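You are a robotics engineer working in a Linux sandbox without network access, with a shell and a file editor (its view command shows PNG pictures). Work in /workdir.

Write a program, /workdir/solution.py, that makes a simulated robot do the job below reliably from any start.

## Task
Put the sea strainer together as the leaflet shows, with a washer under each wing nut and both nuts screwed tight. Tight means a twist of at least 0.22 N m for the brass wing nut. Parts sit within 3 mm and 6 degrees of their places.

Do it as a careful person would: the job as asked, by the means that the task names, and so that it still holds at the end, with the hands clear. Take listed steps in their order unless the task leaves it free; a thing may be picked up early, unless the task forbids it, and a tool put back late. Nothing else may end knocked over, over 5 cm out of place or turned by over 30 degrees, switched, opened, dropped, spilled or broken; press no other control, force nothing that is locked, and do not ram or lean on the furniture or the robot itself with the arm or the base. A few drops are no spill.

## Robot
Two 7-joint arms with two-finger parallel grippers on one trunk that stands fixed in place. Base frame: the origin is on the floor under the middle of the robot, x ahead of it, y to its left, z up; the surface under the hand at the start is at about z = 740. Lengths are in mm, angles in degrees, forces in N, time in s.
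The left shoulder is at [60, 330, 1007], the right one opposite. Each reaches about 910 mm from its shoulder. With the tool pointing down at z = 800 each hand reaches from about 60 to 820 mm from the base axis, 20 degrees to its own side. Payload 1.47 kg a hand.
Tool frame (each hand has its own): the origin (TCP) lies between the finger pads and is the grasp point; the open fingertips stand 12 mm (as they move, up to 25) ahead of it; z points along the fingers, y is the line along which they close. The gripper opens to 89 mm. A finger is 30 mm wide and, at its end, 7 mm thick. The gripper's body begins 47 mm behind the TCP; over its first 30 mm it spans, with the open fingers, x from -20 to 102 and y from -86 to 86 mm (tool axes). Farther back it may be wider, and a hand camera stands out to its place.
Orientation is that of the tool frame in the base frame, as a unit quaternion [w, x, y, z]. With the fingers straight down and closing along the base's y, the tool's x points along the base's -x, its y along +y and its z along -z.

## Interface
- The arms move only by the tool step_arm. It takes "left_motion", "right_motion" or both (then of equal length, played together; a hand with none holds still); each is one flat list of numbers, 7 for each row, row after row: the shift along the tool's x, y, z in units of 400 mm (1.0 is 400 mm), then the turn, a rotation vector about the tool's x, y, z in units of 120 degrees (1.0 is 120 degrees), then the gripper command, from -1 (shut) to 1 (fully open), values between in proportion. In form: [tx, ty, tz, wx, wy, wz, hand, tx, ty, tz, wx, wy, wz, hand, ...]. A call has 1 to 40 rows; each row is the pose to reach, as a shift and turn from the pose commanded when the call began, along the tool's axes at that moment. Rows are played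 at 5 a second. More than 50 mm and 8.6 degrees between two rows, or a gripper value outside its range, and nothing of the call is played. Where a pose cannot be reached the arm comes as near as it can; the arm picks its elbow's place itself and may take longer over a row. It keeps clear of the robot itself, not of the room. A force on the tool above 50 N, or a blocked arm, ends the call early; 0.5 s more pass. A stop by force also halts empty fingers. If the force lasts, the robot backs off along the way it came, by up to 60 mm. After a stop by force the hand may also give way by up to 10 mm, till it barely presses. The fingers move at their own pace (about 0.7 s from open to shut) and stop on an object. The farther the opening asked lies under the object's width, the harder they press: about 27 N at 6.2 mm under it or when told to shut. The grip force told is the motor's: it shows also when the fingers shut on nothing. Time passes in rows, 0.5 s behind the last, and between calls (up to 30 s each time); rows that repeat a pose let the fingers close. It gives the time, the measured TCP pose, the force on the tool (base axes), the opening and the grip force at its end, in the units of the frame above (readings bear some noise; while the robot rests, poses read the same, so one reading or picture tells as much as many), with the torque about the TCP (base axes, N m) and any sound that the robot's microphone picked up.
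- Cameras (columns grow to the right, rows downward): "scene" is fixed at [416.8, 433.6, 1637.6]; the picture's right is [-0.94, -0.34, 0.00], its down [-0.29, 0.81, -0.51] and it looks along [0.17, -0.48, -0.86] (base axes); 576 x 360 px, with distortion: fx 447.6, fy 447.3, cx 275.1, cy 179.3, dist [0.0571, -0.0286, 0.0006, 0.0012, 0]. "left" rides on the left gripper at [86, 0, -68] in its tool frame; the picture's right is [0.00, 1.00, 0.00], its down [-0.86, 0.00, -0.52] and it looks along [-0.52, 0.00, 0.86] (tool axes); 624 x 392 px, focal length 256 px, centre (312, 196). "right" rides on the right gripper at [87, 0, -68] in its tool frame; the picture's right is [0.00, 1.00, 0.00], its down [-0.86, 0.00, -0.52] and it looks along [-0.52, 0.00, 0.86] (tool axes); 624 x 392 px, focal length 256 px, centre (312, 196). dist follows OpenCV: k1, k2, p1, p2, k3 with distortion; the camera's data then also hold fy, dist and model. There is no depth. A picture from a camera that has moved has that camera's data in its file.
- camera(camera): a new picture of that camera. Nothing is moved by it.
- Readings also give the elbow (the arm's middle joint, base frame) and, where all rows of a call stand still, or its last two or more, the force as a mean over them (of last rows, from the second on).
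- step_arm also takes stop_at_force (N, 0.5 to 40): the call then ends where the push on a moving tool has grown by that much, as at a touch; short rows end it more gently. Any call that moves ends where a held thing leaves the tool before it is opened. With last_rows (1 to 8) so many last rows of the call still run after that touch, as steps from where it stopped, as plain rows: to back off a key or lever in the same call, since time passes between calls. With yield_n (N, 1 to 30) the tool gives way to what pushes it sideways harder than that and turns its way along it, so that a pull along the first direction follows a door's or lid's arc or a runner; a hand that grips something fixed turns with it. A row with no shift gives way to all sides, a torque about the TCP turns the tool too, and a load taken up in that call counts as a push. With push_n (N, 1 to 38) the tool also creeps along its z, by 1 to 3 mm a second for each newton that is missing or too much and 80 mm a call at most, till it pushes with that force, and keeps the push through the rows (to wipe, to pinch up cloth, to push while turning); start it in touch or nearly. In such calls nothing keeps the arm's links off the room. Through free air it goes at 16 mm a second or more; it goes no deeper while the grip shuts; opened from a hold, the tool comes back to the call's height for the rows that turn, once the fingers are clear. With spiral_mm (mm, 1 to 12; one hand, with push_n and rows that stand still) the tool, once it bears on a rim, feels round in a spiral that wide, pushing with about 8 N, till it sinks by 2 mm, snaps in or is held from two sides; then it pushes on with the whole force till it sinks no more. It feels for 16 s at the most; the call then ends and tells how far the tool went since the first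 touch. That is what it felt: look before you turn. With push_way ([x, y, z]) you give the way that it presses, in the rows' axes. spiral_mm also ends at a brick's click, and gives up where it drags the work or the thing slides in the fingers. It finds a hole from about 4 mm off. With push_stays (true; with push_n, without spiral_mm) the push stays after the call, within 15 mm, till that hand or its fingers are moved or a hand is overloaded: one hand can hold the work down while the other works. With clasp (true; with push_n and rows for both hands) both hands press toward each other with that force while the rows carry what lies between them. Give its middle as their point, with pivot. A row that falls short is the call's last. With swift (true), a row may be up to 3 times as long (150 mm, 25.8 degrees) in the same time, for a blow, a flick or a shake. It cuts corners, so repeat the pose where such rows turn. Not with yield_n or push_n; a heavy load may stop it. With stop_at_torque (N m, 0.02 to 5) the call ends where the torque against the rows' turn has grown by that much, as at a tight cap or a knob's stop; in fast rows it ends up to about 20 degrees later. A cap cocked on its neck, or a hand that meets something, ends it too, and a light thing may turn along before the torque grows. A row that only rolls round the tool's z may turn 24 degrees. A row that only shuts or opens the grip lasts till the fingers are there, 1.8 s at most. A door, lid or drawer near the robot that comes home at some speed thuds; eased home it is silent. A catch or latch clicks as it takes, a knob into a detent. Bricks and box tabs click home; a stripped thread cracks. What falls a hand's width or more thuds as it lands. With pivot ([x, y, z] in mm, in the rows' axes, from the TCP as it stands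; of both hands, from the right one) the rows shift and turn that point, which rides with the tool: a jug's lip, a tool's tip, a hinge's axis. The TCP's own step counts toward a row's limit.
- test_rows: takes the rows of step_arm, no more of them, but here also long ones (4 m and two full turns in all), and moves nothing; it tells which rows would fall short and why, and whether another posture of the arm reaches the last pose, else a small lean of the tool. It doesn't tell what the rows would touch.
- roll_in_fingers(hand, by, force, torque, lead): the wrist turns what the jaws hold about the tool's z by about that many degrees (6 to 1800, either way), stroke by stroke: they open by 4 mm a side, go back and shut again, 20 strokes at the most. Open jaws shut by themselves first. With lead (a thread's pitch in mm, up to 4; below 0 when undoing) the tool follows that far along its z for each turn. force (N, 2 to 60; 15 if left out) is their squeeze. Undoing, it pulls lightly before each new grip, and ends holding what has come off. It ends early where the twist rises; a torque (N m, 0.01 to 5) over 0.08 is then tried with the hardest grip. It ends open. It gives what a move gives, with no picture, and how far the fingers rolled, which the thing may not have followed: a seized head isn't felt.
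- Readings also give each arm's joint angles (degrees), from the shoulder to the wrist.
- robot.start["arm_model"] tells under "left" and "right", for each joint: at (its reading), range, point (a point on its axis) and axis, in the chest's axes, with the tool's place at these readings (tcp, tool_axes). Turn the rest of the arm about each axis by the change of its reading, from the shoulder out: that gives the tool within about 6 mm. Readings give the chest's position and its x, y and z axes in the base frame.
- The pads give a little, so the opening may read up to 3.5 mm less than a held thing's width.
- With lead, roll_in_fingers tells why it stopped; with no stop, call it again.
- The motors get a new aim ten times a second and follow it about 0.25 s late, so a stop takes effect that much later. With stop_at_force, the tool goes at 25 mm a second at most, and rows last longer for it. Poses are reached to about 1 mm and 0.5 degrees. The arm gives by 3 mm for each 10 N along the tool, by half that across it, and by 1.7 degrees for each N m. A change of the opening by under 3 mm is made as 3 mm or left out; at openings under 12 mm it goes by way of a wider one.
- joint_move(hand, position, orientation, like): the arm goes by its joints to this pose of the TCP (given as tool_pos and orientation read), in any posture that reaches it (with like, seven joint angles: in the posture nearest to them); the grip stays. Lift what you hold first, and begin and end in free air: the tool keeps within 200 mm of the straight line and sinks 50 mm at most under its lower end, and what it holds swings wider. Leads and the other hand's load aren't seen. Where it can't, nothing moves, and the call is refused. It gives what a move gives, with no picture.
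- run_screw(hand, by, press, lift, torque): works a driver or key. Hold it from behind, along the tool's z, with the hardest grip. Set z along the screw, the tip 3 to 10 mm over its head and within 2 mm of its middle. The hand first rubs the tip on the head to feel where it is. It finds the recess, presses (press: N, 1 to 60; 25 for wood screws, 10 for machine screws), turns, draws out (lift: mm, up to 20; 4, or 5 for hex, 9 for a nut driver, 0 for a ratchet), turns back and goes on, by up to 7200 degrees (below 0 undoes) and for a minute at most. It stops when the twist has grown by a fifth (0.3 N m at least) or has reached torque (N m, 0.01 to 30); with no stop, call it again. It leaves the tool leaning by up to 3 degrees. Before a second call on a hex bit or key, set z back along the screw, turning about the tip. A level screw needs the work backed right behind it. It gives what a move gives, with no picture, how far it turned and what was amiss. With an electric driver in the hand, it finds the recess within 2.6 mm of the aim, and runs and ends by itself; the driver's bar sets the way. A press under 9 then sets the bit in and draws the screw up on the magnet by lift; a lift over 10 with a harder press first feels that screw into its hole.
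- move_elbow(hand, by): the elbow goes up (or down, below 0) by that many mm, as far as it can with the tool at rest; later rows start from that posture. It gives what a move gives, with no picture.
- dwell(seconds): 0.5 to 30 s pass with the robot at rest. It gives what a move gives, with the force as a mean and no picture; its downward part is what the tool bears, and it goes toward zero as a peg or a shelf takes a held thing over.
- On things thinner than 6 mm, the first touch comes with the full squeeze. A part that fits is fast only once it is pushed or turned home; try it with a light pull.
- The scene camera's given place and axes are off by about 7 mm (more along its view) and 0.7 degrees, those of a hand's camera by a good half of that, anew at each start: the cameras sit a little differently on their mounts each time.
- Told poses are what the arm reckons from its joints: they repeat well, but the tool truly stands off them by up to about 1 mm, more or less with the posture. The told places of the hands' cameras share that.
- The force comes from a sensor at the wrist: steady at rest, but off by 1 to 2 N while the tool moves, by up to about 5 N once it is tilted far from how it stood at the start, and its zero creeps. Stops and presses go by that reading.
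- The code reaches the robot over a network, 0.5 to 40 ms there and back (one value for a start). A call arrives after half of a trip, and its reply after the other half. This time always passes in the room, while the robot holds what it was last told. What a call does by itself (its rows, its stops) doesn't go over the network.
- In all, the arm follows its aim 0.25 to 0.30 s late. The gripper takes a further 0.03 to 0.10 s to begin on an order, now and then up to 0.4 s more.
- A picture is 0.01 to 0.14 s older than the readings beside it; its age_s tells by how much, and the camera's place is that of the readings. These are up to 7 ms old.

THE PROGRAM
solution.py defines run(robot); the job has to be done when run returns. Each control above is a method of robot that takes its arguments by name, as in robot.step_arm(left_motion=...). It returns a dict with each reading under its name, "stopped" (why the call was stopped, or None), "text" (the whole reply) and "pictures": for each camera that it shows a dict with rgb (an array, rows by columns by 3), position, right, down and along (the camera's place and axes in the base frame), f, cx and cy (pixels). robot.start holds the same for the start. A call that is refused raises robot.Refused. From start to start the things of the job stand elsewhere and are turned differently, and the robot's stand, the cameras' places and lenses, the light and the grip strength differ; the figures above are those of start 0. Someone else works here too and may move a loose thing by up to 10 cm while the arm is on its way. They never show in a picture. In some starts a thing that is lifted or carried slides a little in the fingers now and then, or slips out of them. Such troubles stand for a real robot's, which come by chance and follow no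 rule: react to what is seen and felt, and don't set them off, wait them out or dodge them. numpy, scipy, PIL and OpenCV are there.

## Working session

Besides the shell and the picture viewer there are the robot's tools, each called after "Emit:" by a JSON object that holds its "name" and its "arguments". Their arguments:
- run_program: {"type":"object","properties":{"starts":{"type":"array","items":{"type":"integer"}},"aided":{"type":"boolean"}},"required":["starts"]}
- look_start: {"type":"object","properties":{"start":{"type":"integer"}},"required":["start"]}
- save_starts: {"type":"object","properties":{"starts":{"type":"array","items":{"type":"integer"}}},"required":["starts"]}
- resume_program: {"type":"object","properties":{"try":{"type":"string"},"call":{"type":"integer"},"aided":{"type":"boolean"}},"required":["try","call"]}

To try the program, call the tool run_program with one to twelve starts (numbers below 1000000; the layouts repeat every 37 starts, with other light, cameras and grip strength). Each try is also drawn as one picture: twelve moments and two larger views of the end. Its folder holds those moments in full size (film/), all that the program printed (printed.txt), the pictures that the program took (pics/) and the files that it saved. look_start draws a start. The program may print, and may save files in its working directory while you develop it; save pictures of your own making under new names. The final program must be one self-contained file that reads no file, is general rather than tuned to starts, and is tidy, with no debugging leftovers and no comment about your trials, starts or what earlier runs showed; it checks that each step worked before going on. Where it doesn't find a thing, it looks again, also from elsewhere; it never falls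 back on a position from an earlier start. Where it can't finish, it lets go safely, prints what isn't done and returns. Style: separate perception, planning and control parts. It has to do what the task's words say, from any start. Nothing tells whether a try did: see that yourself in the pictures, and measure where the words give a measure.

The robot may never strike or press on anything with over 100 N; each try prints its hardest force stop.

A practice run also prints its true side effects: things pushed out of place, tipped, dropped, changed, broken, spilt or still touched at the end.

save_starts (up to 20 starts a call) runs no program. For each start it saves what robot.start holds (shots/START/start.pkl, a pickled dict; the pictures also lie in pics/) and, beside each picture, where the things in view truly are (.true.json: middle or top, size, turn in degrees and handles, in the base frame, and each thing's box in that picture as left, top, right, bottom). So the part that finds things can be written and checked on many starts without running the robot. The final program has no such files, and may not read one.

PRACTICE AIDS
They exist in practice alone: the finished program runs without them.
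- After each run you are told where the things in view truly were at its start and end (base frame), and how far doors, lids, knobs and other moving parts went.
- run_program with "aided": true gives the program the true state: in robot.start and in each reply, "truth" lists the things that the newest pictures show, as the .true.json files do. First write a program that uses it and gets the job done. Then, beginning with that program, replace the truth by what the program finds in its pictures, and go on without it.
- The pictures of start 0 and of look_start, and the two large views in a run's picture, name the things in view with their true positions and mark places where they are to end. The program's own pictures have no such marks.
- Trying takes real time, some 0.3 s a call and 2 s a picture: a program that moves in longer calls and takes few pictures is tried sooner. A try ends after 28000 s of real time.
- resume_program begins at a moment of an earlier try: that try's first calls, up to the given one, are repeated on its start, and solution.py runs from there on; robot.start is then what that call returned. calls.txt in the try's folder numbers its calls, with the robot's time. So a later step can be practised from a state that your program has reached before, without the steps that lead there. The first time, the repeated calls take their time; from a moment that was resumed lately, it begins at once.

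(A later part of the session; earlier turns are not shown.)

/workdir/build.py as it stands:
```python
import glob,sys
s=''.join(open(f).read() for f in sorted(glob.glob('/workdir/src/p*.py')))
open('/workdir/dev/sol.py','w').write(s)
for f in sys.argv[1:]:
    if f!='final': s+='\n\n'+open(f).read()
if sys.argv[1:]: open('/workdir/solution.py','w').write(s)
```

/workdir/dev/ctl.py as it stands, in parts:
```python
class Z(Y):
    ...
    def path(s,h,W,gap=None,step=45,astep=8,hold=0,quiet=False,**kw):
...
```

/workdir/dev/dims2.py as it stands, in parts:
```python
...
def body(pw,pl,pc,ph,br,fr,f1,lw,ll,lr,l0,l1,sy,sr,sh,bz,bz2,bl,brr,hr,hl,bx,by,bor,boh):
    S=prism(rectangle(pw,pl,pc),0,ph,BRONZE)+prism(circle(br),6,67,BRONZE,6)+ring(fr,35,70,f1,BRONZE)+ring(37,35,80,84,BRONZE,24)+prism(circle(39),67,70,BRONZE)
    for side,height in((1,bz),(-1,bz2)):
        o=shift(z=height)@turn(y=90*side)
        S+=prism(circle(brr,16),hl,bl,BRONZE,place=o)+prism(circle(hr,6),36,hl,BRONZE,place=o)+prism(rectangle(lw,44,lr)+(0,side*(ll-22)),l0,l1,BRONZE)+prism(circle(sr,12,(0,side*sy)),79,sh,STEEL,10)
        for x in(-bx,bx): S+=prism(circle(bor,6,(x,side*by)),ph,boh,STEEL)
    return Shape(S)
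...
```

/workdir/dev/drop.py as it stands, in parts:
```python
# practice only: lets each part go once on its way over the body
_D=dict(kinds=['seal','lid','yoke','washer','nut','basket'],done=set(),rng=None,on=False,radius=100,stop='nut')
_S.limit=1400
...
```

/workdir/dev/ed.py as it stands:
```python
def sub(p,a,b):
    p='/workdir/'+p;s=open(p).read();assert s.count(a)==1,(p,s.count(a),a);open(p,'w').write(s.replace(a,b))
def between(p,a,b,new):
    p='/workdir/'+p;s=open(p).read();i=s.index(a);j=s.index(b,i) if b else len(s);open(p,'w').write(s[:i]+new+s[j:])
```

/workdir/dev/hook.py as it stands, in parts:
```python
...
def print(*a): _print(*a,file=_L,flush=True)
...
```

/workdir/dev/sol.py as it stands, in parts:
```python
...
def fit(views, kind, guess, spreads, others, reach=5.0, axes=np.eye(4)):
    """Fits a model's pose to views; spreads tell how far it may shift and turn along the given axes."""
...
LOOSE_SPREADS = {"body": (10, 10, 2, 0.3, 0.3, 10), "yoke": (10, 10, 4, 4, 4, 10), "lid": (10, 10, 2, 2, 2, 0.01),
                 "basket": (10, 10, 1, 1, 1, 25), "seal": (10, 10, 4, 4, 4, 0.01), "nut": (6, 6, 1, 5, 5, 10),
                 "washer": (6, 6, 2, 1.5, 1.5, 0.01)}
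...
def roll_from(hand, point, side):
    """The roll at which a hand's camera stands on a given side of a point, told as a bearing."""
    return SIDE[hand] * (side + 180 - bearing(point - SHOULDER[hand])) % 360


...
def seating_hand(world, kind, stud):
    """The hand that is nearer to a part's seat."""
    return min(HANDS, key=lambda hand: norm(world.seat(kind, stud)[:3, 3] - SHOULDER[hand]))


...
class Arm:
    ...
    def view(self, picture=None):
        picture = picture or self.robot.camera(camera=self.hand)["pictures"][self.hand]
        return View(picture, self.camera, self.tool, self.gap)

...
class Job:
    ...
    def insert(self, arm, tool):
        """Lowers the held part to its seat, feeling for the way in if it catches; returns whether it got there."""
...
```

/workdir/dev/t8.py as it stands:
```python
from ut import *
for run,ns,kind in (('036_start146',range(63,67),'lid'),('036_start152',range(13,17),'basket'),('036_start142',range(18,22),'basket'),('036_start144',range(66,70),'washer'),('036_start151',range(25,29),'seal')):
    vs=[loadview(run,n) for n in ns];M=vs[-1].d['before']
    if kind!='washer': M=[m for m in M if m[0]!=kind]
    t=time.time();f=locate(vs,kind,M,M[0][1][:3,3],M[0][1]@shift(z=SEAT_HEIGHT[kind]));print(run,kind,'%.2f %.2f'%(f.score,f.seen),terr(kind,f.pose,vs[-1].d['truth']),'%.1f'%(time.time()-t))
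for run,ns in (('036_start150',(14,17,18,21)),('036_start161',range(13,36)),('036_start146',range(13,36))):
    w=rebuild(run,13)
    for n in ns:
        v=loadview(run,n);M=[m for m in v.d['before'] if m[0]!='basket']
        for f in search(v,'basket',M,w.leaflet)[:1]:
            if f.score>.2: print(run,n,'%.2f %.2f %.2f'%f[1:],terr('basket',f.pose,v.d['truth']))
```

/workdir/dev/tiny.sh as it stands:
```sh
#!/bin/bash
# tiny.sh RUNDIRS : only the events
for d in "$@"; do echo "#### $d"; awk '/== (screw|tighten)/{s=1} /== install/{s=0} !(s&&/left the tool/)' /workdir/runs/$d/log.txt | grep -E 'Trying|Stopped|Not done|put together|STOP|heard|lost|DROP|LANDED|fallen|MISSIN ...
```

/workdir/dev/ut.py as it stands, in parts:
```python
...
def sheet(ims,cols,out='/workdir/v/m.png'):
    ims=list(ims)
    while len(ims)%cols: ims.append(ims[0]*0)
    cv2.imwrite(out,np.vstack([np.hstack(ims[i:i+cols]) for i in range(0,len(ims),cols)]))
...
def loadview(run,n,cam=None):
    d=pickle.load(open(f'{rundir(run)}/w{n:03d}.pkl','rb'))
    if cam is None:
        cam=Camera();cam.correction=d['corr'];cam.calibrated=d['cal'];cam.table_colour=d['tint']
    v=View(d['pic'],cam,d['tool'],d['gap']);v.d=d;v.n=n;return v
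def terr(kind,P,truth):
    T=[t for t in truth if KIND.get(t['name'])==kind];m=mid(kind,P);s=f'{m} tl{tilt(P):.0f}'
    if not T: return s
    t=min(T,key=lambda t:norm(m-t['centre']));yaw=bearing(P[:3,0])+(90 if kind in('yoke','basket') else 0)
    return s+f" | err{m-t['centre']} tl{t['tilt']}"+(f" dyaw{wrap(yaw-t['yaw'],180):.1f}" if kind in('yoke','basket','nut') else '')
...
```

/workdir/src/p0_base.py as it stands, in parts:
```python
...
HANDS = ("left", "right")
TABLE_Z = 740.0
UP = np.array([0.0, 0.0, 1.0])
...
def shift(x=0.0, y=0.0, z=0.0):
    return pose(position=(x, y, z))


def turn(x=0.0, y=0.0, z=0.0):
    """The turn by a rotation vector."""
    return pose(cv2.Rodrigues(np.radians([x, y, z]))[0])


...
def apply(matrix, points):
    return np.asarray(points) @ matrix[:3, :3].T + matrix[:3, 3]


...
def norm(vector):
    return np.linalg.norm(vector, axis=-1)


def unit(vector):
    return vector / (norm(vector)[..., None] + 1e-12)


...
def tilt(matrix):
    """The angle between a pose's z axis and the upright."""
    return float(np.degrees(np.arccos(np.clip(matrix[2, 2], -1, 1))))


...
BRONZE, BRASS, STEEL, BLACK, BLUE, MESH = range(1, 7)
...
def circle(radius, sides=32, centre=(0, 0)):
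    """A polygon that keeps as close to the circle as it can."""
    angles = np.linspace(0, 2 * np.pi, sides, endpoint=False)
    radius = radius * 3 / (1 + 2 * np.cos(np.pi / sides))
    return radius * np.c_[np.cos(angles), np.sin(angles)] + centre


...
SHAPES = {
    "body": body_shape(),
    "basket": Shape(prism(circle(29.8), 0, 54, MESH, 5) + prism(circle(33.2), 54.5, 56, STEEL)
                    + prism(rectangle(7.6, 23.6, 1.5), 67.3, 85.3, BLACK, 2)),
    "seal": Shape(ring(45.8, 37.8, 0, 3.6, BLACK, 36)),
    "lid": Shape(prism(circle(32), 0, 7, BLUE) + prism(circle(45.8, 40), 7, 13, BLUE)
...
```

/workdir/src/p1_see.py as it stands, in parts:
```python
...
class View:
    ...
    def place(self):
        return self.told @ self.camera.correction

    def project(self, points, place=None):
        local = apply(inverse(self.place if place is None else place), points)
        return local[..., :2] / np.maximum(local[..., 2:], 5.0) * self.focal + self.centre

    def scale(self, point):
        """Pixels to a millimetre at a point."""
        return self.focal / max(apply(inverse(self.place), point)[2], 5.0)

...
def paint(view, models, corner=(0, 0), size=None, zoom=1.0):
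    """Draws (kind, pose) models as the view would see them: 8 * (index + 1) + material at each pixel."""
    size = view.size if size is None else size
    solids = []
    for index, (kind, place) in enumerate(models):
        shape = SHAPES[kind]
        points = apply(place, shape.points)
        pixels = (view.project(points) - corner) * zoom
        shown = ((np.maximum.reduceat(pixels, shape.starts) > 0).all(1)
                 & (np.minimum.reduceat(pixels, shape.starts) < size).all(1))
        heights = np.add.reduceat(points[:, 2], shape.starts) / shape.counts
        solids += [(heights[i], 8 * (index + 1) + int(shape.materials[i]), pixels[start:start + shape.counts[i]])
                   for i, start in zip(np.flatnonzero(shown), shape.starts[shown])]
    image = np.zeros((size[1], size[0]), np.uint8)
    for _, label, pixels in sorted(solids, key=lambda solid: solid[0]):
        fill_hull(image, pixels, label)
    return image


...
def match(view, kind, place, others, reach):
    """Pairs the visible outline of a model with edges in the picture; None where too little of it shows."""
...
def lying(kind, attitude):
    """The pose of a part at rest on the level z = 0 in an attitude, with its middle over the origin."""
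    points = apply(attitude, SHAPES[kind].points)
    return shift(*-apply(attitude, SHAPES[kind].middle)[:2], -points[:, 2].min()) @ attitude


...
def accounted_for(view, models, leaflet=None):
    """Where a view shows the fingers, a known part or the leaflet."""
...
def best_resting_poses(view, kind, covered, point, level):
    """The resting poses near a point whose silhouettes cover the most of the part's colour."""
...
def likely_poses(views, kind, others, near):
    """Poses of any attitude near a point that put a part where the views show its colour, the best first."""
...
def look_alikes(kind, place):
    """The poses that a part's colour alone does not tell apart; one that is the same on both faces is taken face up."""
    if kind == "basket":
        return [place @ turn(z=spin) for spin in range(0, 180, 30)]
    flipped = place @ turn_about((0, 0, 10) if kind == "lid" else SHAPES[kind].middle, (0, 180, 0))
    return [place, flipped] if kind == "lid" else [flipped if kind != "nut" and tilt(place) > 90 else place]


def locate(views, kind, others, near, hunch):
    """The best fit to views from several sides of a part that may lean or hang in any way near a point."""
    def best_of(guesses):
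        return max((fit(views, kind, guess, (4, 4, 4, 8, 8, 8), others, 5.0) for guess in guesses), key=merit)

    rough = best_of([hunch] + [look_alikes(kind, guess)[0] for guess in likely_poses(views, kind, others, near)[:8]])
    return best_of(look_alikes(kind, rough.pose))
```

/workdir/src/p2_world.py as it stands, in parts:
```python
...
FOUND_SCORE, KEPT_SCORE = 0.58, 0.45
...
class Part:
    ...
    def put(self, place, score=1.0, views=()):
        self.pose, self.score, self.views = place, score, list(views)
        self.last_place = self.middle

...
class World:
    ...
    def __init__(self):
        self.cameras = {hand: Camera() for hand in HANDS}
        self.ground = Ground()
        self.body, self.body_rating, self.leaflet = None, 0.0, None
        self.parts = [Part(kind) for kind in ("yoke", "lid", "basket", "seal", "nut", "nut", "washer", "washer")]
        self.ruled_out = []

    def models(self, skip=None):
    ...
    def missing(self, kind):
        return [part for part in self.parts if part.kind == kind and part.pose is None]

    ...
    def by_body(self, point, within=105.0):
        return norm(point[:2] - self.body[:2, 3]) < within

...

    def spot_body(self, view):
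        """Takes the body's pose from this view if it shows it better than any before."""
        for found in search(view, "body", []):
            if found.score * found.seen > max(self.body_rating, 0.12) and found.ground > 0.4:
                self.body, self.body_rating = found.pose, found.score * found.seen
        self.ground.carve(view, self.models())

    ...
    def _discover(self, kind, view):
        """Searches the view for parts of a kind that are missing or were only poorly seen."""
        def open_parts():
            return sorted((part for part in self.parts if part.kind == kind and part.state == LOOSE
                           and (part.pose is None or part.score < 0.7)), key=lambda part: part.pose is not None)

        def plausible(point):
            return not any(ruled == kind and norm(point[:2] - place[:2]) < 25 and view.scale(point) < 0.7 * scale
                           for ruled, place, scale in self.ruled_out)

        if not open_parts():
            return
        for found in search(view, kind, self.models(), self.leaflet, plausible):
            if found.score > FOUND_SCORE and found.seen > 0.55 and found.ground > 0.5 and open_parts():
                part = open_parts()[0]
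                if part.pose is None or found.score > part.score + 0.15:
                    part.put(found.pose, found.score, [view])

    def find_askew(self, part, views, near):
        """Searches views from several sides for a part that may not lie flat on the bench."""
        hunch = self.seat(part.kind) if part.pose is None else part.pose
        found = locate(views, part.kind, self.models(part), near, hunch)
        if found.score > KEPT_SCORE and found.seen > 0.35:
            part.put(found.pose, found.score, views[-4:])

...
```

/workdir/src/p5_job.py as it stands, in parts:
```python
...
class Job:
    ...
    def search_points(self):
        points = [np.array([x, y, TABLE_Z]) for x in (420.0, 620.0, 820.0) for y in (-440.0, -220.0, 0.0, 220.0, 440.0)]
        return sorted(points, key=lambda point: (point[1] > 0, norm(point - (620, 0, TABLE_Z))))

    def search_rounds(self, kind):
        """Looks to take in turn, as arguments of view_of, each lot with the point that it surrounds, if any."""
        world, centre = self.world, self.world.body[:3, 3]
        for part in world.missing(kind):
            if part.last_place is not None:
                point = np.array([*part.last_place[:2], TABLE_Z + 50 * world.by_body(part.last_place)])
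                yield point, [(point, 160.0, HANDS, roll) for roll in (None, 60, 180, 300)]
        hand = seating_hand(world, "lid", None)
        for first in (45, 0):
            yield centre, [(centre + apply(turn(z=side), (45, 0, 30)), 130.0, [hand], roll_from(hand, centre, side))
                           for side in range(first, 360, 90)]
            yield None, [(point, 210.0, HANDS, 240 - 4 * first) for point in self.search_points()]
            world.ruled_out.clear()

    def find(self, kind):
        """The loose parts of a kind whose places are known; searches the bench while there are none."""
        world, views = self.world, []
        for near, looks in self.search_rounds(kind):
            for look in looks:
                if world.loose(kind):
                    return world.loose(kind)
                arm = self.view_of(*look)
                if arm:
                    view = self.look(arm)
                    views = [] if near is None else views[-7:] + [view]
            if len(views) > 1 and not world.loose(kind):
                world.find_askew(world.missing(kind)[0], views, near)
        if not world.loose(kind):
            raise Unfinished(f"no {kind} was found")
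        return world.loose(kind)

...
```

```bash
cd /workdir/dev; cat > t12.py <<'E'
from ut import *
ims=[]
for run,n in (('036_start146',13),('036_start146',34),('036_start150',14),('036_start150',17),('036_start142',18),('036_start142',20)):
    v=loadview(run,n);M=[m for m in v.d['before'] if m[0]!='basket'];T=[t for t in v.d['truth'] if 'basket' in t['name']][0];c=np.array(T['centre'],float)
    G=[shift(*c[:2],TABLE_Z)@turn(z=y)@lying('basket',turn(x=87)@turn(z=r)) for y in range(0,360,20) for r in (0,45,90,135)]
    F=sorted((fit([v],'basket',g,LOOSE_SPREADS['basket'],M,6) for g in G),key=merit);f=F[-1];m=match(v,'basket',f.pose,M,2.5)
    print(run,n,'%.2f %.2f %.2f'%f[1:],'sup %.2f fill %.2f'%(m.support,m.fill),terr('basket',f.pose,v.d['truth']))
    p=v.project(c);S=300/(120*v.scale(c));A=np.array([[S,0,150-p[0]*S],[0,S,150-p[1]*S]])
    raw=cv2.warpAffine(v.rgb[...,::-1].astype(np.uint8),A,(300,300),flags=cv2.INTER_CUBIC);im=raw.copy()
    for q,e,wt in zip(v.project(apply(f.pose,m.points)),m.pixels,m.weights): cv2.circle(im,tuple((A@[*q,1]).astype(int).tolist()),1,(0,0,255),-1);cv2.circle(im,tuple((A@[*e,1]).astype(int).tolist()),1,(0,int(255*wt),0),-1)
    lk=cv2.warpAffine(np.dstack([v.likeness[MESH]]*3)*255,A,(300,300)).astype(np.uint8)
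    ims.append(np.vstack([raw,im,lk]))
sheet(ims,6)
E
python t12.py
```

```text
036_start146 13 0.49 0.98 0.92 sup 0.55 fill 0.56 [514.4 405.  772.8] tl87 | err[-0.6 -0.  -0.2] tl87 dyaw-85.6
036_start146 34 0.54 0.98 0.98 sup 0.66 fill 0.52 [514.4 401.7 773. ] tl87 | err[-0.6 -3.3 -0. ] tl87 dyaw-83.0
036_start150 14 0.45 0.99 0.52 sup 0.45 fill 0.82 [ 730.1 -182.8  772.9] tl88 | err[-2.9  4.2  0.9] tl88 dyaw12.9
036_start150 17 0.54 0.99 0.67 sup 0.54 fill 0.83 [ 733.7 -186.4  772.4] tl88 | err[0.7 0.6 0.4] tl88 dyaw-81.3
036_start142 18 0.77 0.95 0.93 sup 0.77 fill 0.95 [ 612.4 -173.3  772.3] tl90 | err[ 0.4  0.7 -0.7] tl87 dyaw-6.4
036_start142 20 0.64 0.96 0.89 sup 0.64 fill 0.91 [ 611.7 -174.5  771.9] tl89 | err[-0.3 -0.5 -1.1] tl87 dyaw-6.6
```

View /workdir/v/m.png

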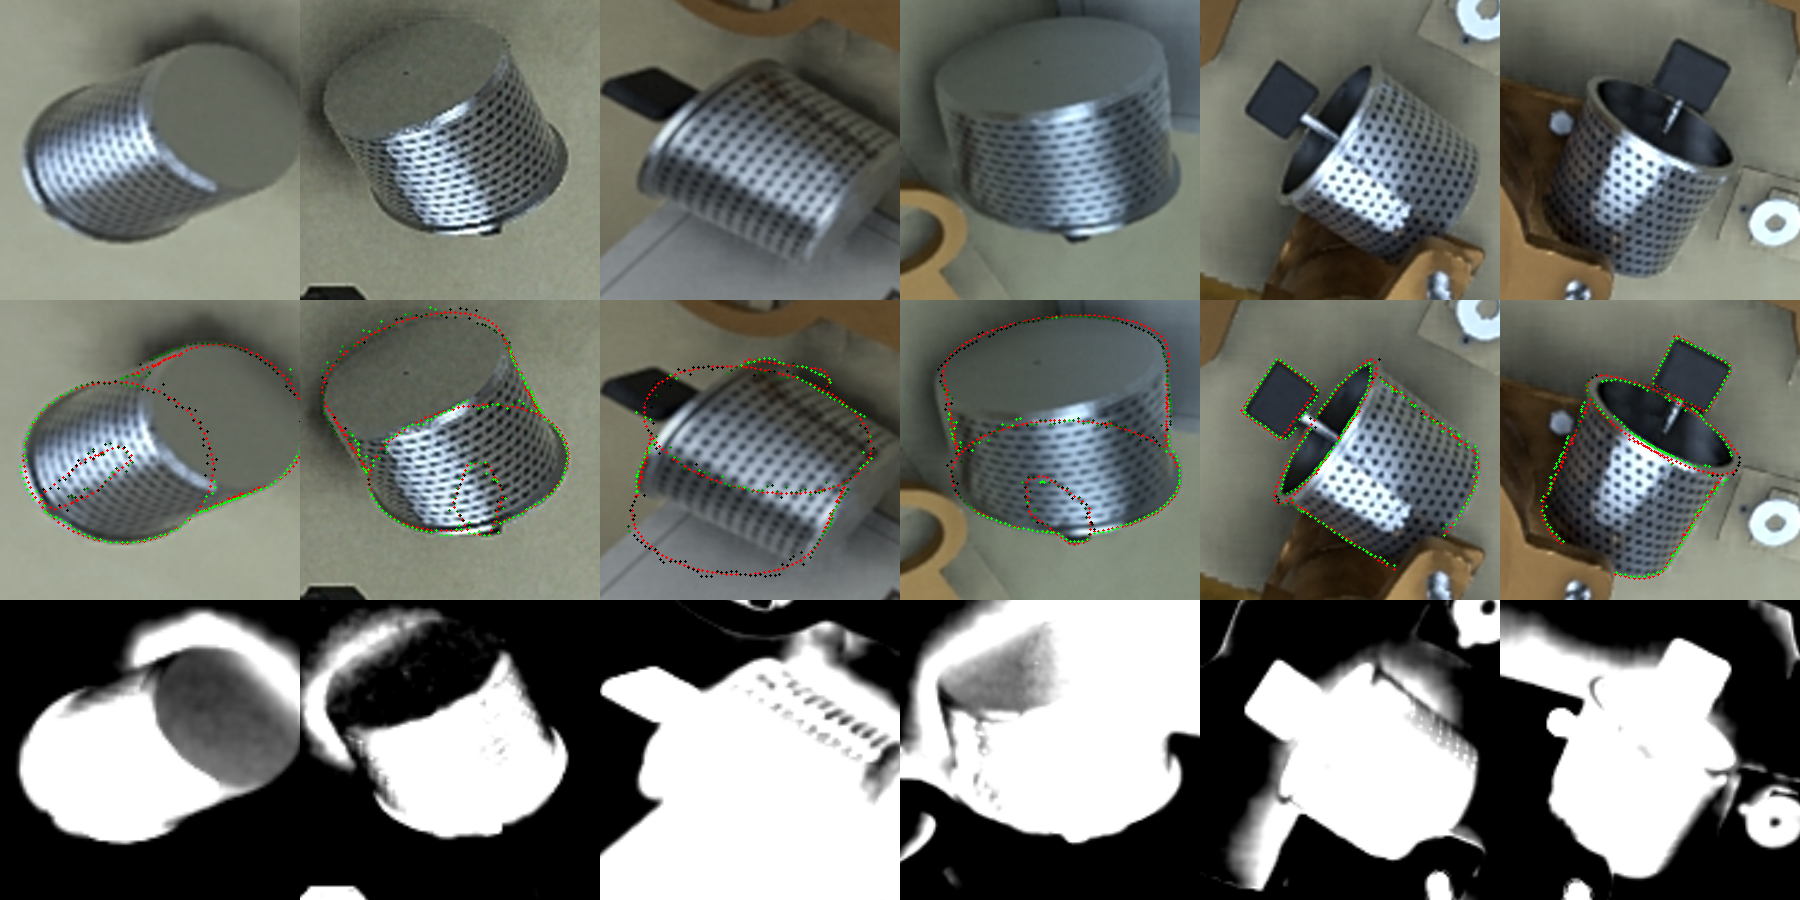

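```bash
cd /workdir; cat > /tmp/e.py <<'E'
import sys; sys.path.insert(0,'/workdir/dev')
from ed import *
sub('src/p1_see.py','''        heights = np.add.reduceat(points[:, 2], shape.starts) / shape.counts
''','''        front = unit(view.place[:3, 3] - points.mean(0)) if kind == "basket" and tilt(place) > 45 else UP
        heights = points[:, 2].mean() + np.add.reduceat((points - points.mean(0)) @ front, shape.starts) / shape.counts
''')
between('src/p1_see.py','    def best_of(guesses):',None,'''    def best_of(guesses):
        reach = 10.0 if kind in ("lid", "basket") else 5.0
        return max((fit(views, kind, guess, (4, 4, 4, 8, 8, 8), others, reach) for guess in guesses), key=merit)

    rough = best_of([hunch] + [look_alikes(kind, guess)[0] for guess in likely_poses(views, kind, others, near)[:8]]).pose
    middle = apply(rough, SHAPES[kind].middle)
    resting = [guess for view in views[-4:] if view.scale(middle) < 5
               for guess in best_resting_poses(view, kind, accounted_for(view, others), middle, TABLE_Z)]
    return best_of(look_alikes(kind, rough) + resting)
''')
E
python /tmp/e.py; python build.py; cd dev; python t8.py | awk 'NR<=5 || ($3>0.4 && $4>0.5)'
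```

```text
036_start146 lid 0.96 0.99 [577.4  59.7 825.6] tl173 | err[  1.4  -0.3 -14.4] tl7 1.4
036_start152 basket 0.85 0.99 [ 604.3 -150.2  788.3] tl18 | err[-0.7  0.8 -1.7] tl17 dyaw-1.1 5.1
036_start142 basket 0.71 0.96 [ 612.  -173.5  771.5] tl89 | err[ 0.   0.5 -1.5] tl87 dyaw76.5 4.9
036_start144 washer 0.93 0.99 [579.9  55.8 839.2] tl1 | err[-0.1  0.8 -0.8] tl0 1.0
036_start151 seal 0.90 0.84 [570.5  65.5 784.8] tl81 | err[-0.5  0.5 -0.2] tl80 1.4
036_start150 14 0.42 0.98 0.56 [ 725.1 -180.5  772.7] tl87 | err[-7.9  6.5  0.7] tl88 dyaw26.0
036_start150 18 0.44 0.99 0.50 [ 733.7 -183.5  772.2] tl87 | err[0.7 3.5 0.2] tl88 dyaw73.2
036_start150 21 0.41 0.94 0.56 [ 730.6 -184.   772.8] tl87 | err[-2.4  3.   0.8] tl88 dyaw60.1
036_start146 13 0.65 0.98 0.91 [514.6 405.5 773.3] tl88 | err[-0.4  0.5  0.3] tl87 dyaw2.4
036_start146 32 0.47 0.57 0.17 [1030.9 -677.3  773. ] tl87 | err[  515.9 -1082.3    -0. ] tl87 dyaw72.4
036_start146 34 0.55 0.99 0.98 [515.9 400.5 773.8] tl88 | err[ 0.9 -4.5  0.8] tl87 dyaw15.8
```

```bash
cd /workdir; cat > /tmp/e.py <<'E'
import sys; sys.path.insert(0,'/workdir/dev')
from ed import *
sub('src/p1_see.py','''    return [place, flipped] if kind == "lid" else [flipped if kind != "nut" and tilt(place) > 90 else place]''',
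'''    if kind == "lid" and place[2, 3] < TABLE_Z + 70:
        return [place, flipped]
    return [flipped if kind != "nut" and tilt(place) > 90 else place]''')
sub('src/p2_world.py','''        if found.score > KEPT_SCORE and found.seen > 0.35:''','''        if found.score > FOUND_SCORE + 0.14 * (part.kind == "washer") and found.seen > 0.35:''')
sub('src/p2_world.py','''                    part.put(found.pose, found.score, [view])

''','''                    part.put(found.pose, found.score, [view])
            elif found.score > 0.3 and found.seen > 0.7 and found.ground > 0.4:
                self.hints.setdefault(kind, []).append((found.score, apply(found.pose, SHAPES[kind].middle)))

''')
sub('src/p2_world.py','''        self.ruled_out = []
''','''        self.ruled_out, self.hints = [], {}
''')
sub('src/p2_world.py','''    def spot_body(self, view):''','''    def best_hint(self, kind):
        """The place where something most like a part was seen most often since the last asking, or None."""
        hints = self.hints.pop(kind, [])
        return max((place for _, place in hints), default=None,
                   key=lambda place: sum(score ** 2 for score, other in hints if norm(other - place) < 30))

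    def spot_body(self, view):''')
between('src/p5_job.py','    def search_rounds(','    def find(','''    def search_rounds(self, kind):
        """Looks to take in turn, as arguments of view_of, each lot with the point that it surrounds, if any."""
        def round_about(place):
            if place is not None:
                point = np.array([*place[:2], TABLE_Z + 50 * world.by_body(place)])
                yield point, [(point, 160.0, HANDS, roll) for roll in (None, 60, 180, 300)]

        world, centre = self.world, self.world.body[:3, 3]
        world.hints.pop(kind, None)
        for part in world.missing(kind):
            yield from round_about(part.last_place)
        hand = seating_hand(world, "lid", None)
        for first in (45, 0):
            yield centre, [(centre + apply(turn(z=side), (45, 0, 30)), 130.0, [hand], roll_from(hand, centre, side))
                           for side in range(first, 360, 90)]
            yield None, [(point, 210.0, HANDS, 240 - 4 * first) for point in self.search_points()]
            yield from round_about(world.best_hint(kind))
            world.ruled_out.clear()

''')
sub('dev/drop.py',"kinds=['seal','lid','yoke','washer','nut','basket']","kinds=['seal','yoke','nut','lid']")
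E
python /tmp/e.py; python build.py dev/hook.py dev/drop.py
```

```text
(no output)
```

Emit:
{"name": "run_program", "arguments": {"starts": [150,151,152,142,146,153,154,155], "aided": true}}

```text
start 150: the program ran to its end; ended at 559 s after 316 calls; force stops 0; side effects: none; picture: runs/037_start150/film.png
truly, at the start (base frame, mm): strainer basket middle [607.0, 138.0, 783.0], turned -16.0 degrees; lid seal middle [561.0, 277.0, 747.0], turned -85.0 degrees; clear lid middle [377.0, -78.0, 758.0], turned -158.0 degrees; lid yoke middle [663.0, -212.0, 749.0], turned -91.0 degrees; steel washer middle [585.0, -192.0, 749.0], turned -90.0 degrees; steel washer middle [585.0, -248.0, 749.0], turned -90.0 degrees; brass wing nut middle [434.0, 42.0, 749.0], turned 84.0 degrees; brass wing nut middle [397.0, -246.0, 749.0], turned -59.0 degrees
truly, at the end (base frame, mm): strainer basket middle [570.0, -41.0, 797.0], turned -90.0 degrees; lid seal middle [569.0, 17.0, 785.0], turned -148.0 degrees; clear lid middle [377.0, -78.0, 758.0], turned -158.0 degrees; lid yoke middle [663.0, -212.0, 749.0], turned -91.0 degrees; steel washer middle [585.0, -192.0, 749.0], turned -90.0 degrees; steel washer middle [585.0, -248.0, 749.0], turned -90.0 degrees; brass wing nut middle [434.0, 42.0, 749.0], turned 84.0 degrees; brass wing nut middle [397.0, -246.0, 749.0], turned -59.0 degrees

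start 151: the program ran to its end; ended at 477 s after 317 calls; force stops 0; side effects: none; picture: runs/037_start151/film.png
truly, at the start (base frame, mm): strainer basket middle [410.0, 8.0, 783.0], turned 131.0 degrees; lid seal middle [511.0, 219.0, 742.0], turned -53.0 degrees; clear lid middle [359.0, 149.0, 758.0], turned 171.0 degrees; lid yoke middle [657.0, -225.0, 752.0], turned -97.0 degrees; steel washer middle [585.0, -142.0, 749.0], turned -90.0 degrees; steel washer middle [585.0, -198.0, 749.0], turned -90.0 degrees; brass wing nut middle [669.0, -50.0, 749.0], turned 154.0 degrees; brass wing nut middle [429.0, -101.0, 749.0], turned -169.0 degrees
truly, at the end (base frame, mm): strainer basket middle [571.0, 10.0, 797.0], turned 90.0 degrees; lid seal middle [571.0, 66.0, 785.0], turned 178.0 degrees; clear lid middle [359.0, 149.0, 758.0], turned 171.0 degrees; lid yoke middle [657.0, -225.0, 752.0], turned -97.0 degrees; steel washer middle [585.0, -142.0, 749.0], turned -90.0 degrees; steel washer middle [585.0, -198.0, 749.0], turned -90.0 degrees; brass wing nut middle [669.0, -50.0, 749.0], turned 154.0 degrees; brass wing nut middle [429.0, -101.0, 749.0], turned -169.0 degrees

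start 152: the program ran to its end; ended at 624 s after 443 calls; force stops 0; side effects: none; picture: runs/037_start152/film.png
truly, at the start (base frame, mm): strainer basket middle [589.0, -146.0, 783.0], turned -157.0 degrees; lid seal middle [620.0, 217.0, 742.0], turned -78.0 degrees; clear lid middle [722.0, 57.0, 758.0], turned 138.0 degrees; lid yoke middle [831.0, -308.0, 748.0], turned -58.0 degrees; steel washer middle [685.0, -242.0, 749.0], turned -90.0 degrees; steel washer middle [685.0, -298.0, 749.0], turned -90.0 degrees; brass wing nut middle [577.0, -62.0, 749.0], turned 129.0 degrees; brass wing nut middle [605.0, -294.0, 749.0], turned 140.0 degrees
truly, at the end (base frame, mm): lid seal middle [670.0, -90.0, 822.0], turned 34.0 degrees; clear lid middle [670.0, -90.0, 835.0], turned 145.0 degrees; lid yoke middle [670.0, -89.0, 835.0], turned -90.0 degrees; steel washer middle [670.0, -158.0, 840.0], turned 2.0 degrees; steel washer middle [670.0, -22.0, 840.0], turned 2.0 degrees; brass wing nut middle [670.0, -22.0, 859.0], turned 58.0 degrees; brass wing nut middle [673.0, -154.0, 749.0], turned 39.0 degrees

start 142: the program ran to its end; ended at 575 s after 412 calls; force stops 0; side effects: none; picture: runs/037_start142/film.png
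truly, at the start (base frame, mm): strainer basket middle [503.0, -215.0, 783.0], turned -85.0 degrees; lid seal middle [499.0, 246.0, 742.0], turned -110.0 degrees; clear lid middle [677.0, 34.0, 758.0], turned 36.0 degrees; lid yoke middle [684.0, -249.0, 748.0], turned -92.0 degrees; steel washer middle [585.0, -242.0, 749.0], turned -90.0 degrees; steel washer middle [585.0, -298.0, 749.0], turned -90.0 degrees; brass wing nut middle [542.0, 25.0, 749.0], turned -33.0 degrees; brass wing nut middle [696.0, -74.0, 749.0], turned -146.0 degrees
truly, at the end (base frame, mm): lid seal middle [569.0, -89.0, 822.0], turned -112.0 degrees; clear lid middle [569.0, -89.0, 835.0], turned -159.0 degrees; lid yoke middle [569.0, -90.0, 835.0], turned 90.0 degrees; steel washer middle [571.0, -158.0, 840.0], turned 0.0 degrees; steel washer middle [570.0, -22.0, 840.0], turned 1.0 degrees; brass wing nut middle [570.0, -22.0, 859.0], turned 33.0 degrees

start 146: the program ran to its end; ended at 692 s after 476 calls; force stops 0; side effects: none; picture: runs/037_start146/film.png
truly, at the start (base frame, mm): strainer basket middle [481.0, 104.0, 783.0], turned -164.0 degrees; lid seal middle [538.0, 229.0, 742.0], turned -67.0 degrees; clear lid middle [726.0, 82.0, 758.0], turned -120.0 degrees; lid yoke middle [714.0, -150.0, 749.0], turned -60.0 degrees; steel washer middle [594.0, -90.0, 749.0], turned -89.0 degrees; steel washer middle [585.0, -148.0, 749.0], turned -90.0 degrees; brass wing nut middle [475.0, -245.0, 749.0], turned 90.0 degrees; brass wing nut middle [379.0, 64.0, 749.0], turned -19.0 degrees
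truly, at the end (base frame, mm): lid seal middle [569.0, 59.0, 822.0], turned 4.0 degrees; clear lid middle [570.0, 60.0, 835.0], turned 180.0 degrees; lid yoke middle [570.0, 59.0, 835.0], turned -90.0 degrees; steel washer middle [570.0, -8.0, 840.0], turned -160.0 degrees; steel washer middle [570.0, 127.0, 840.0], turned 0.0 degrees; brass wing nut middle [570.0, 128.0, 859.0], turned -131.0 degrees

start 153: the program ran to its end; ended at 400 s after 293 calls; force stops 0; side effects: strainer lid on the floor; picture: runs/037_start153/film.png
truly, at the start (base frame, mm): strainer basket middle [734.0, -101.0, 783.0], turned -38.0 degrees; lid seal middle [688.0, 132.0, 742.0], turned -90.0 degrees; clear lid middle [495.0, 238.0, 758.0], turned 153.0 degrees; lid yoke middle [718.0, -246.0, 752.0], turned -82.0 degrees; steel washer middle [635.0, -192.0, 749.0], turned -90.0 degrees; steel washer middle [635.0, -248.0, 749.0], turned -90.0 degrees; brass wing nut middle [491.0, -35.0, 749.0], turned -13.0 degrees; brass wing nut middle [910.0, -233.0, 749.0], turned -106.0 degrees
truly, at the end (base frame, mm): strainer basket middle [621.0, -39.0, 797.0], turned 90.0 degrees; lid seal middle [620.0, -41.0, 822.0], turned -179.0 degrees; lid yoke middle [718.0, -246.0, 752.0], turned -82.0 degrees; steel washer middle [635.0, -192.0, 749.0], turned -90.0 degrees; steel washer middle [635.0, -248.0, 749.0], turned -90.0 degrees; brass wing nut middle [910.0, -233.0, 749.0], turned -106.0 degrees

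start 154: the program ran to its end; ended at 419 s after 302 calls; force stops 0; side effects: none; picture: runs/037_start154/film.png
truly, at the start (base frame, mm): strainer basket middle [444.0, -158.0, 783.0], turned 174.0 degrees; lid seal middle [602.0, 210.0, 742.0], turned -92.0 degrees; clear lid middle [409.0, 139.0, 758.0], turned 137.0 degrees; lid yoke middle [682.0, -113.0, 749.0], turned -88.0 degrees; steel washer middle [585.0, -142.0, 749.0], turned -90.0 degrees; steel washer middle [585.0, -198.0, 749.0], turned -90.0 degrees; brass wing nut middle [541.0, -276.0, 749.0], turned 140.0 degrees; brass wing nut middle [448.0, 30.0, 749.0], turned 175.0 degrees
truly, at the end (base frame, mm): lid seal middle [569.0, 10.0, 822.0], turned -118.0 degrees; clear lid middle [571.0, 10.0, 835.0], turned 126.0 degrees; lid yoke middle [570.0, 10.0, 835.0], turned -90.0 degrees; steel washer middle [570.0, -58.0, 840.0], turned 1.0 degrees; steel washer middle [570.0, 78.0, 840.0], turned 2.0 degrees; brass wing nut middle [570.0, 78.0, 859.0], turned 124.0 degrees; brass wing nut middle [448.0, 30.0, 749.0], turned 175.0 degrees

start 155: the program ran to its end; ended at 491 s after 361 calls; force stops 0; side effects: none; picture: runs/037_start155/film.png
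truly, at the start (base frame, mm): strainer basket middle [414.0, -11.0, 783.0], turned -134.0 degrees; lid seal middle [590.0, 312.0, 749.0], turned -90.0 degrees; clear lid middle [499.0, 168.0, 758.0], turned -105.0 degrees; lid yoke middle [715.0, -203.0, 746.0], turned -85.0 degrees; steel washer middle [585.0, -142.0, 749.0], turned -90.0 degrees; steel washer middle [585.0, -198.0, 749.0], turned -90.0 degrees; brass wing nut middle [496.0, -149.0, 749.0], turned 44.0 degrees; brass wing nut middle [529.0, -314.0, 749.0], turned 129.0 degrees
truly, at the end (base frame, mm): lid seal middle [570.0, 11.0, 822.0], turned 52.0 degrees; clear lid middle [570.0, 10.0, 835.0], turned -115.0 degrees; lid yoke middle [570.0, 11.0, 835.0], turned -90.0 degrees; steel washer middle [570.0, -58.0, 840.0], turned 1.0 degrees; steel washer middle [569.0, 78.0, 840.0], turned 0.0 degrees; brass wing nut middle [570.0, 78.0, 859.0], turned 143.0 degrees; brass wing nut middle [548.0, -111.0, 749.0], turned -8.0 degrees
```

```bash
cd /workdir; W=170 dev/tiny.sh $(cd runs; ls -d 037*) | grep -v -e 'on purpose' -e ' lost ' | cut -c1-200
```

```text
#### 037_start142
[32] <basket> [53] <seal> Trying again: the fingers did not close on the seal.
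[80] DROP seal at [-19.8 50.9 134.6]
[86] LANDED seal v20 [(array([-9.2, 63.5, 52. ]), 93, -36.0)]
[95] fallen seal [20, 21, 22, 23] 0.86 [560.9 -28.1 792.5] tl87 | err[-0.1 -1.1 0.5] tl93
[137] <lid> [156] DROP lid at [ 57.6 66.9 131.3]
[161] LANDED lid v37 [(array([ 64.8, 126.5, 18. ]), 0, -140.0)]
[185] <yoke> [201] DROP yoke at [ 50.4 -71. 130.1]
[206] LANDED yoke v47 [(array([ 64.8, -89.5, 4. ]), 0, -102.0)]
[244] <washer> [268] <washer> [292] <nut> [348] heard: thud
[348] DROP nut at [-10.4 85.7 139.7]
[354] LANDED nut v77 [(array([28.8, 71.5, 11. ]), 0, -13.0), (array([125.8, 16.5, 9. ]), 90, -146.0)]
Not done: the nut is not in its place; a wing nut is not tight; a wing nut is not tight.
[412] == end clock 574.6
[412] == end rss 283
#### 037_start146
[31] <basket> [52] <seal> [69] DROP seal at [-11.9 59.9 122.7]
[75] LANDED seal v18 [(array([-2.9, 61.3, 45. ]), 79, -81.0)]
[86] fallen seal [18, 19, 20, 21] 0.89 [566.8 123.2 784.5] tl79 | err[-0.2 1.2 -0.5] tl79
Trying again: a finger met something over the seal.
Trying again: a finger met something over the seal.
[103] study seal
[115] fallen seal [26, 27, 28] 0.88 [566.7 123. 784.8] tl79 | err[-0.3 1. -0.2] tl79
[156] <lid> [173] DROP lid at [ 19.9 7.4 135.8]
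[178] LANDED lid v42 [(array([65.1, 49.3, 44. ]), 58, -139.0)]
Trying again: the fingers did not close on the lid.
Trying again: the fingers did not close on the lid.
[205] study lid
[215] fallen lid [49, 50, 51] 0.98 [635. 119.1 750.1] tl168 | err[ -3. -0.9 -13.9] tl12
Trying again: the fingers did not close on the lid.
Trying again: the fingers did not close on the lid.
[258] insert False [577.8 63.7 854.6] hd-152 ln33 off [ 0.5 -1.6 16.8] F [-0.6 0.9 0. ] gap 48.4
[268] insert False [576.2 63. 854.3] hd-137 ln34 off [ 3.4 3.6 12.2] F [-1.3 1.4 4.2] gap 48.4
[277] insert False [576. 62.9 856.8] hd-138 ln34 off [0.4 1. 8.2] F [-1.5 0.6 0.9] gap 48.4
Trying again: the lid did not go into its place.
[311] <yoke> [327] DROP yoke at [ 8.5 -12.8 139.4]
[332] LANDED yoke v77 [(array([ 103.1, -101.7, 6. ]), 178, -132.0)]
[358] <washer> [380] <washer> [401] <nut> [433] heard: thud
[433] DROP nut at [-47. -56.3 104. ]
[438] LANDED nut v100 [(array([ -46.9, -129.7, 9. ]), 90, 24.0), (array([-190.9, 3.3, 9. ]), 90, -19.0)]
Not done: the nut is not in its place; a wing nut is not tight; a wing nut is not tight.
[476] == end clock 691.8
[476] == end rss 321
#### 037_start150
[30] <basket> [53] <seal> [67] DROP seal at [ -2.5 55.1 130. ]
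[72] LANDED seal v18 [(array([-0.4, 57.1, 45. ]), 79, -148.0)]
[82] fallen seal [18, 19, 20, 21] 0.89 [568. 16.7 783.8] tl79 | err[-1. -0.3 -1.2] tl79
[82] study seal
[92] fallen seal [22, 23, 24] 0.87 [567.9 16.8 783.4] tl79 | err[-1.1 -0.2 -1.6] tl79
[92] study seal
[102] fallen seal [25, 26, 27] 0.88 [568. 16.7 783.2] tl79 | err[-1. -0.3 -1.8] tl79
Trying again: no hand got a good way to the seal.
[115] fallen seal [28, 29, 30, 31] 0.89 [567.8 16.8 783.7] tl79 | err[-1.2 -0.2 -1.3] tl79
[115] study seal
[125] fallen seal [32, 33, 34] 0.87 [568. 16.8 783.5] tl79 | err[-1. -0.2 -1.5] tl79
[125] study seal
[135] fallen seal [35, 36, 37] 0.89 [568. 17. 783.9] tl79 | err[-1. -0. -1.1] tl79
Trying again: no hand got a good way to the seal.
[148] fallen seal [38, 39, 40, 41] 0.89 [567.7 16.7 783.4] tl79 | err[-1.3 -0.3 -1.6] tl79
[148] study seal
[158] fallen seal [42, 43, 44] 0.83 [568.1 17. 782.8] tl79 | err[-0.9 0. -2.2] tl79
[158] study seal
[168] fallen seal [45, 46, 47] 0.86 [568.2 16.7 784.1] tl79 | err[-0.8 -0.3 -0.9] tl79
Trying again: no hand got a good way to the seal.
[181] fallen seal [48, 49, 50, 51] 0.88 [567.9 16.8 783.6] tl79 | err[-1.1 -0.2 -1.4] tl79
[181] study seal
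[191] fallen seal [52, 53, 54] 0.88 [567.9 16.7 784. ] tl79 | err[-1.1 -0.3 -1. ] tl79
Trying again: a finger met something over the seal.
Trying again: a finger met something over the seal.
[208] study seal
[219] fallen seal [59, 60, 61] 0.87 [568.1 16.9 783.6] tl79 | err[-0.9 -0.1 -1.4] tl79
[219] study seal
[229] fallen seal [62, 63, 64] 0.87 [567.8 16.7 783.1] tl79 | err[-1.2 -0.3 -1.9] tl79
[229] study seal
[239] fallen seal [65, 66, 67] 0.87 [568.1 16.7 783.7] tl79 | err[-0.9 -0.3 -1.3] tl79
Trying again: no hand got a good way to the seal.
[252] fallen seal [68, 69, 70, 71] 0.88 [567.6 16.5 783.5] tl79 | err[-1.4 -0.5 -1.5] tl79
[255] study seal
[265] fallen seal [73, 74, 75] 0.86 [568. 17. 783.8] tl79 | err[-1. -0. -1.2] tl79
[265] study seal
[275] fallen seal [76, 77, 78] 0.88 [568.2 16.9 783.4] tl79 | err[-0.8 -0.1 -1.6] tl79
Trying again: no hand got a good way to the seal.
[288] fallen seal [79, 80, 81, 82] 0.88 [568. 16.7 784.4] tl79 | err[-1. -0.3 -0.6] tl79
[288] study seal
[298] fallen seal [83, 84, 85] 0.87 [568.1 16.9 783.6] tl79 | err[-0.9 -0.1 -1.4] tl79
[298] study seal
[308] fallen seal [86, 87, 88] 0.85 [567.8 16.7 783.6] tl79 | err[-1.2 -0.3 -1.4] tl79
Trying again: no hand got a good way to the seal.
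 File "solution.py", line 2412, in g
 File "solution.py", line 2460, in _asm
 File "solution.py", line 2454, in _inst
 File "solution.py", line 2348, in g
 File "solution.py", line 2176, in install
 File "solution.py", line 1895, in approach
 File "solution.py", line 1875, in find
 File "solution.py", line 2348, in g
 File "solution.py", line 1792, in look
 File "solution.py", line 2360, in _v
 File "solution.py", line 2333, in g
 if _S.calls>_S.limit: raise RuntimeError('dev limit')
RuntimeError: dev limit
Stopped: dev limit.
Not done: the yoke is not in its place; the lid is not in its place; the seal is not in its place; the nut is not in its place; the nut is not in its place; the washer is
[316] == end clock 559.4
[316] == end rss 347
#### 037_start151
[33] <basket> [54] <seal> [68] DROP seal at [-10.1 36.5 136.7]
[73] LANDED seal v18 [(array([ 1.2, 55.8, 45. ]), 77, 178.0)]
[83] fallen seal [18, 19, 20, 21] 0.92 [570.5 66.3 784.9] tl78 | err[-0.5 0.3 -0.1] tl77
Trying again: a finger met something over the seal.
Trying again: a finger met something over the seal.
[109] study seal
[120] fallen seal [29, 30, 31] 0.91 [570.5 66.4 784.1] tl77 | err[-0.5 0.4 -0.9] tl77
Trying again: a finger met something over the seal.
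Trying again: the right arm fell short of its pose.
Trying again: the right arm fell short of its pose.
Trying again: a finger met something over the seal.
[156] study seal
[167] fallen seal [41, 42, 43] 0.94 [570.5 66.3 784.4] tl77 | err[-0.5 0.3 -0.6] tl77
Trying again: a finger met something over the seal.
Trying again: a finger met something over the seal.
[191] study seal
[201] fallen seal [50, 51, 52] 0.94 [570.5 66.4 783.8] tl77 | err[-0.5 0.4 -1.2] tl77
[201] study seal
[211] fallen seal [53, 54, 55] 0.93 [570.5 66.4 784.4] tl77 | err[-0.5 0.4 -0.6] tl77
Trying again: a finger met something over the seal.
[219] study seal
[230] fallen seal [58, 59, 60] 0.94 [570.4 66.3 783.9] tl77 | err[-0.6 0.3 -1.1] tl77
[236] study seal
[246] fallen seal [63, 64, 65] 0.93 [570.6 66.3 784.1] tl77 | err[-0.4 0.3 -0.9] tl77
[246] study seal
[256] fallen seal [66, 67, 68] 0.94 [570.4 66.4 784.2] tl77 | err[-0.6 0.4 -0.8] tl77
Trying again: a finger met something over the seal.
Trying again: a finger met something over the seal.
Trying again: a finger met something over the seal.
[282] study seal
[293] fallen seal [75, 76, 77] 0.94 [570.5 66.2 784.1] tl77 | err[-0.5 0.2 -0.9] tl77
Trying again: a finger met something over the seal.
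Trying again: a finger met something over the seal.
 File "solution.py", line 2412, in g
 File "solution.py", line 2460, in _asm
 File "solution.py", line 2454, in _inst
 File "solution.py", line 2348, in g
 File "solution.py", line 2176, in install
 File "solution.py", line 1905, in approach
 File "solution.py", line 1905, in <genexpr>  File "solution.py", line 2348, in g
 File "solution.py", line 1922, in hover
 File "solution.py", line 1745, in travel
 File "solution.py", line 1769, in _go
 File "solution.py", line 2434, in _follow2
 File "solution.py", line 1678, in follow
 File "solution.py", line 2348, in g
 File "solution.py", line 1643, in play
 File "solution.py", line 2333, in g
 if _S.calls>_S.limit: raise RuntimeError('dev limit')
RuntimeError: dev limit
Stopped: dev limit.
Not done: the yoke is not in its place; the lid is not in its place; the seal is not in its place; the nut is not in its place; the nut is not in its place; the washer is
[317] == end clock 476.9
[317] == end rss 365
#### 037_start152
[31] <basket> [52] <seal> Trying again: a finger met something over the seal.
[77] DROP seal at [ -6.9 54.9 131.2]
[82] LANDED seal v20 [(array([-2.3, 57.5, 45. ]), 79, -157.0)]
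[92] fallen seal [20, 21, 22, 23] 0.90 [668.9 -31.1 784.5] tl79 | err[ 0.9 0.9 -0.5] tl79
Trying again: a finger met something over the seal.
[148] <lid> [162] DROP lid at [ 11.1 31.1 152.6]
[167] LANDED lid v39 [(array([ 18.7, 26.5, 116. ]), 30, 123.0)]
[176] fallen lid [39, 40, 41, 42] NONE
[189] fallen lid [39, 40, 41, 42, 43, 44, 45, 46] 0.90 [688.9 -62.4 855.9] tl30 | err[-0.1 0.6 -0.1] tl30
[210] <yoke> Trying again: the fingers did not close on the yoke.
Trying again: the fingers did not close on the yoke.
[231] study yoke
[241] fallen yoke [56, 57, 58] 0.95 [ 816.9 -313.4 744.3] tl3 | err[-0.1 0.6 -1.7] tl3 dyaw-0.2
Trying again: the fingers did not close on the yoke.
Trying again: the right arm fell short of its pose.
[268] DROP yoke at [ 26. -38. 138.5]
[273] LANDED yoke v64 [(array([100.7, -71.5, 6. ]), 179, -117.0)]
[310] <washer> [331] <washer> [352] <nut> [383] heard: thud
[383] DROP nut at [ -27.2 -100.7 110.7]
[388] LANDED nut v89 [(array([-93.3, 27.5, 9. ]), 90, 129.0), (array([ 2.7, -64.5, 9. ]), 90, 39.0)]
Trying again: the fingers did not close on the nut.
Not done: the nut is not in its place; a wing nut is not tight; a wing nut is not tight.
[443] == end clock 623.7
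[443] == end rss 320
#### 037_start153
[31] <basket> [55] <seal> [71] DROP seal at [ 14.6 36.5 136.9]
[76] LANDED seal v19 [(array([ 5.6, 55.3, 53. ]), 100, 22.0)]
[87] fallen seal [19, 20, 21, 22] 0.89 [626.7 15.6 791. ] tl80 | err[ 0.7 0.6 -2. ] tl100
[129] <lid> [143] DROP lid at [-18. 40. 152.3]
[144] heard: thud
[148] LANDED lid v35 [(array([-382.4, 65.3, -688. ]), 31, -154.0)]
[158] fallen lid [35, 36, 37, 38] NONE
[174] fallen lid [35, 36, 37, 38, 39, 40, 41, 42] NONE
[243] fallen lid [58, 59, 60, 61] NONE
[291] Stopped FAILED no lid was found
Not done: the yoke is not in its place; the lid is not in its place; the nut is not in its place; the nut is not in its place; the washer is not in its place; the washer 
[293] == end clock 399.9
[293] == end rss 331
#### 037_start154
[30] <basket> Trying again: the basket does not sit in its place.
[76] <seal> [93] DROP seal at [ 4.2 27.2 136.9]
[98] LANDED seal v24 [(array([35.6, 24.3, 80. ]), 34, -104.0)]
[108] fallen seal [24, 25, 26, 27] 0.91 [605.7 35.4 819.5] tl34 | err[-0.3 0.4 -0.5] tl34
[132] <lid> [149] DROP lid at [-57. 45.6 126.5]
[154] LANDED lid v38 [(array([-63.4, 67.3, 24. ]), 13, 125.0)]
[175] <yoke> [191] DROP yoke at [ 59.3 -64.3 122.6]
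[196] LANDED yoke v47 [(array([118.6, -93.7, 6. ]), 2, -135.0)]
[218] <washer> [239] <washer> [260] <nut> Not done: the nut is not in its place; a wing nut is not tight; a wing nut is not tight.
[302] == end clock 419.4
[302] == end rss 294
#### 037_start155
[30] <basket> [51] <seal> Trying again: the fingers did not close on the seal.
[78] DROP seal at [ 3.8 49.7 132.9]
[83] LANDED seal v20 [(array([13.8, 57.3, 54. ]), 92, 12.0)]
[93] fallen seal [20, 21, 22, 23] 0.91 [584.1 67.2 792.6] tl88 | err[ 0.1 0.2 -1.4] tl92
[134] <lid> [154] DROP lid at [ -3. 6. 140.1]
[159] LANDED lid v38 [(array([ 0.8, 0.3, 95. ]), 0, -114.0)]
[168] fallen lid [38, 39, 40, 41] 0.95 [570.9 10. 834.5] tl0 | err[-0.1 -0. -0.5] tl0
[171] <yoke> [188] DROP yoke at [ 12.9 -19.8 138.9]
[193] LANDED yoke v46 [(array([ 57.8, -64.7, 38. ]), 25, -98.0)]
Trying again: a finger met something over the yoke.
[240] <washer> [261] <washer> [282] <nut> [314] DROP nut at [-72.5 -16. 102.4]
[320] LANDED nut v73 [(array([ -74.2, -158.7, 9. ]), 90, 44.0), (array([ -22.2, -120.7, 9. ]), 90, -8.0)]
Not done: the nut is not in its place; a wing nut is not tight; a wing nut is not tight.
[361] == end clock 491.2
[361] == end rss 290
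```

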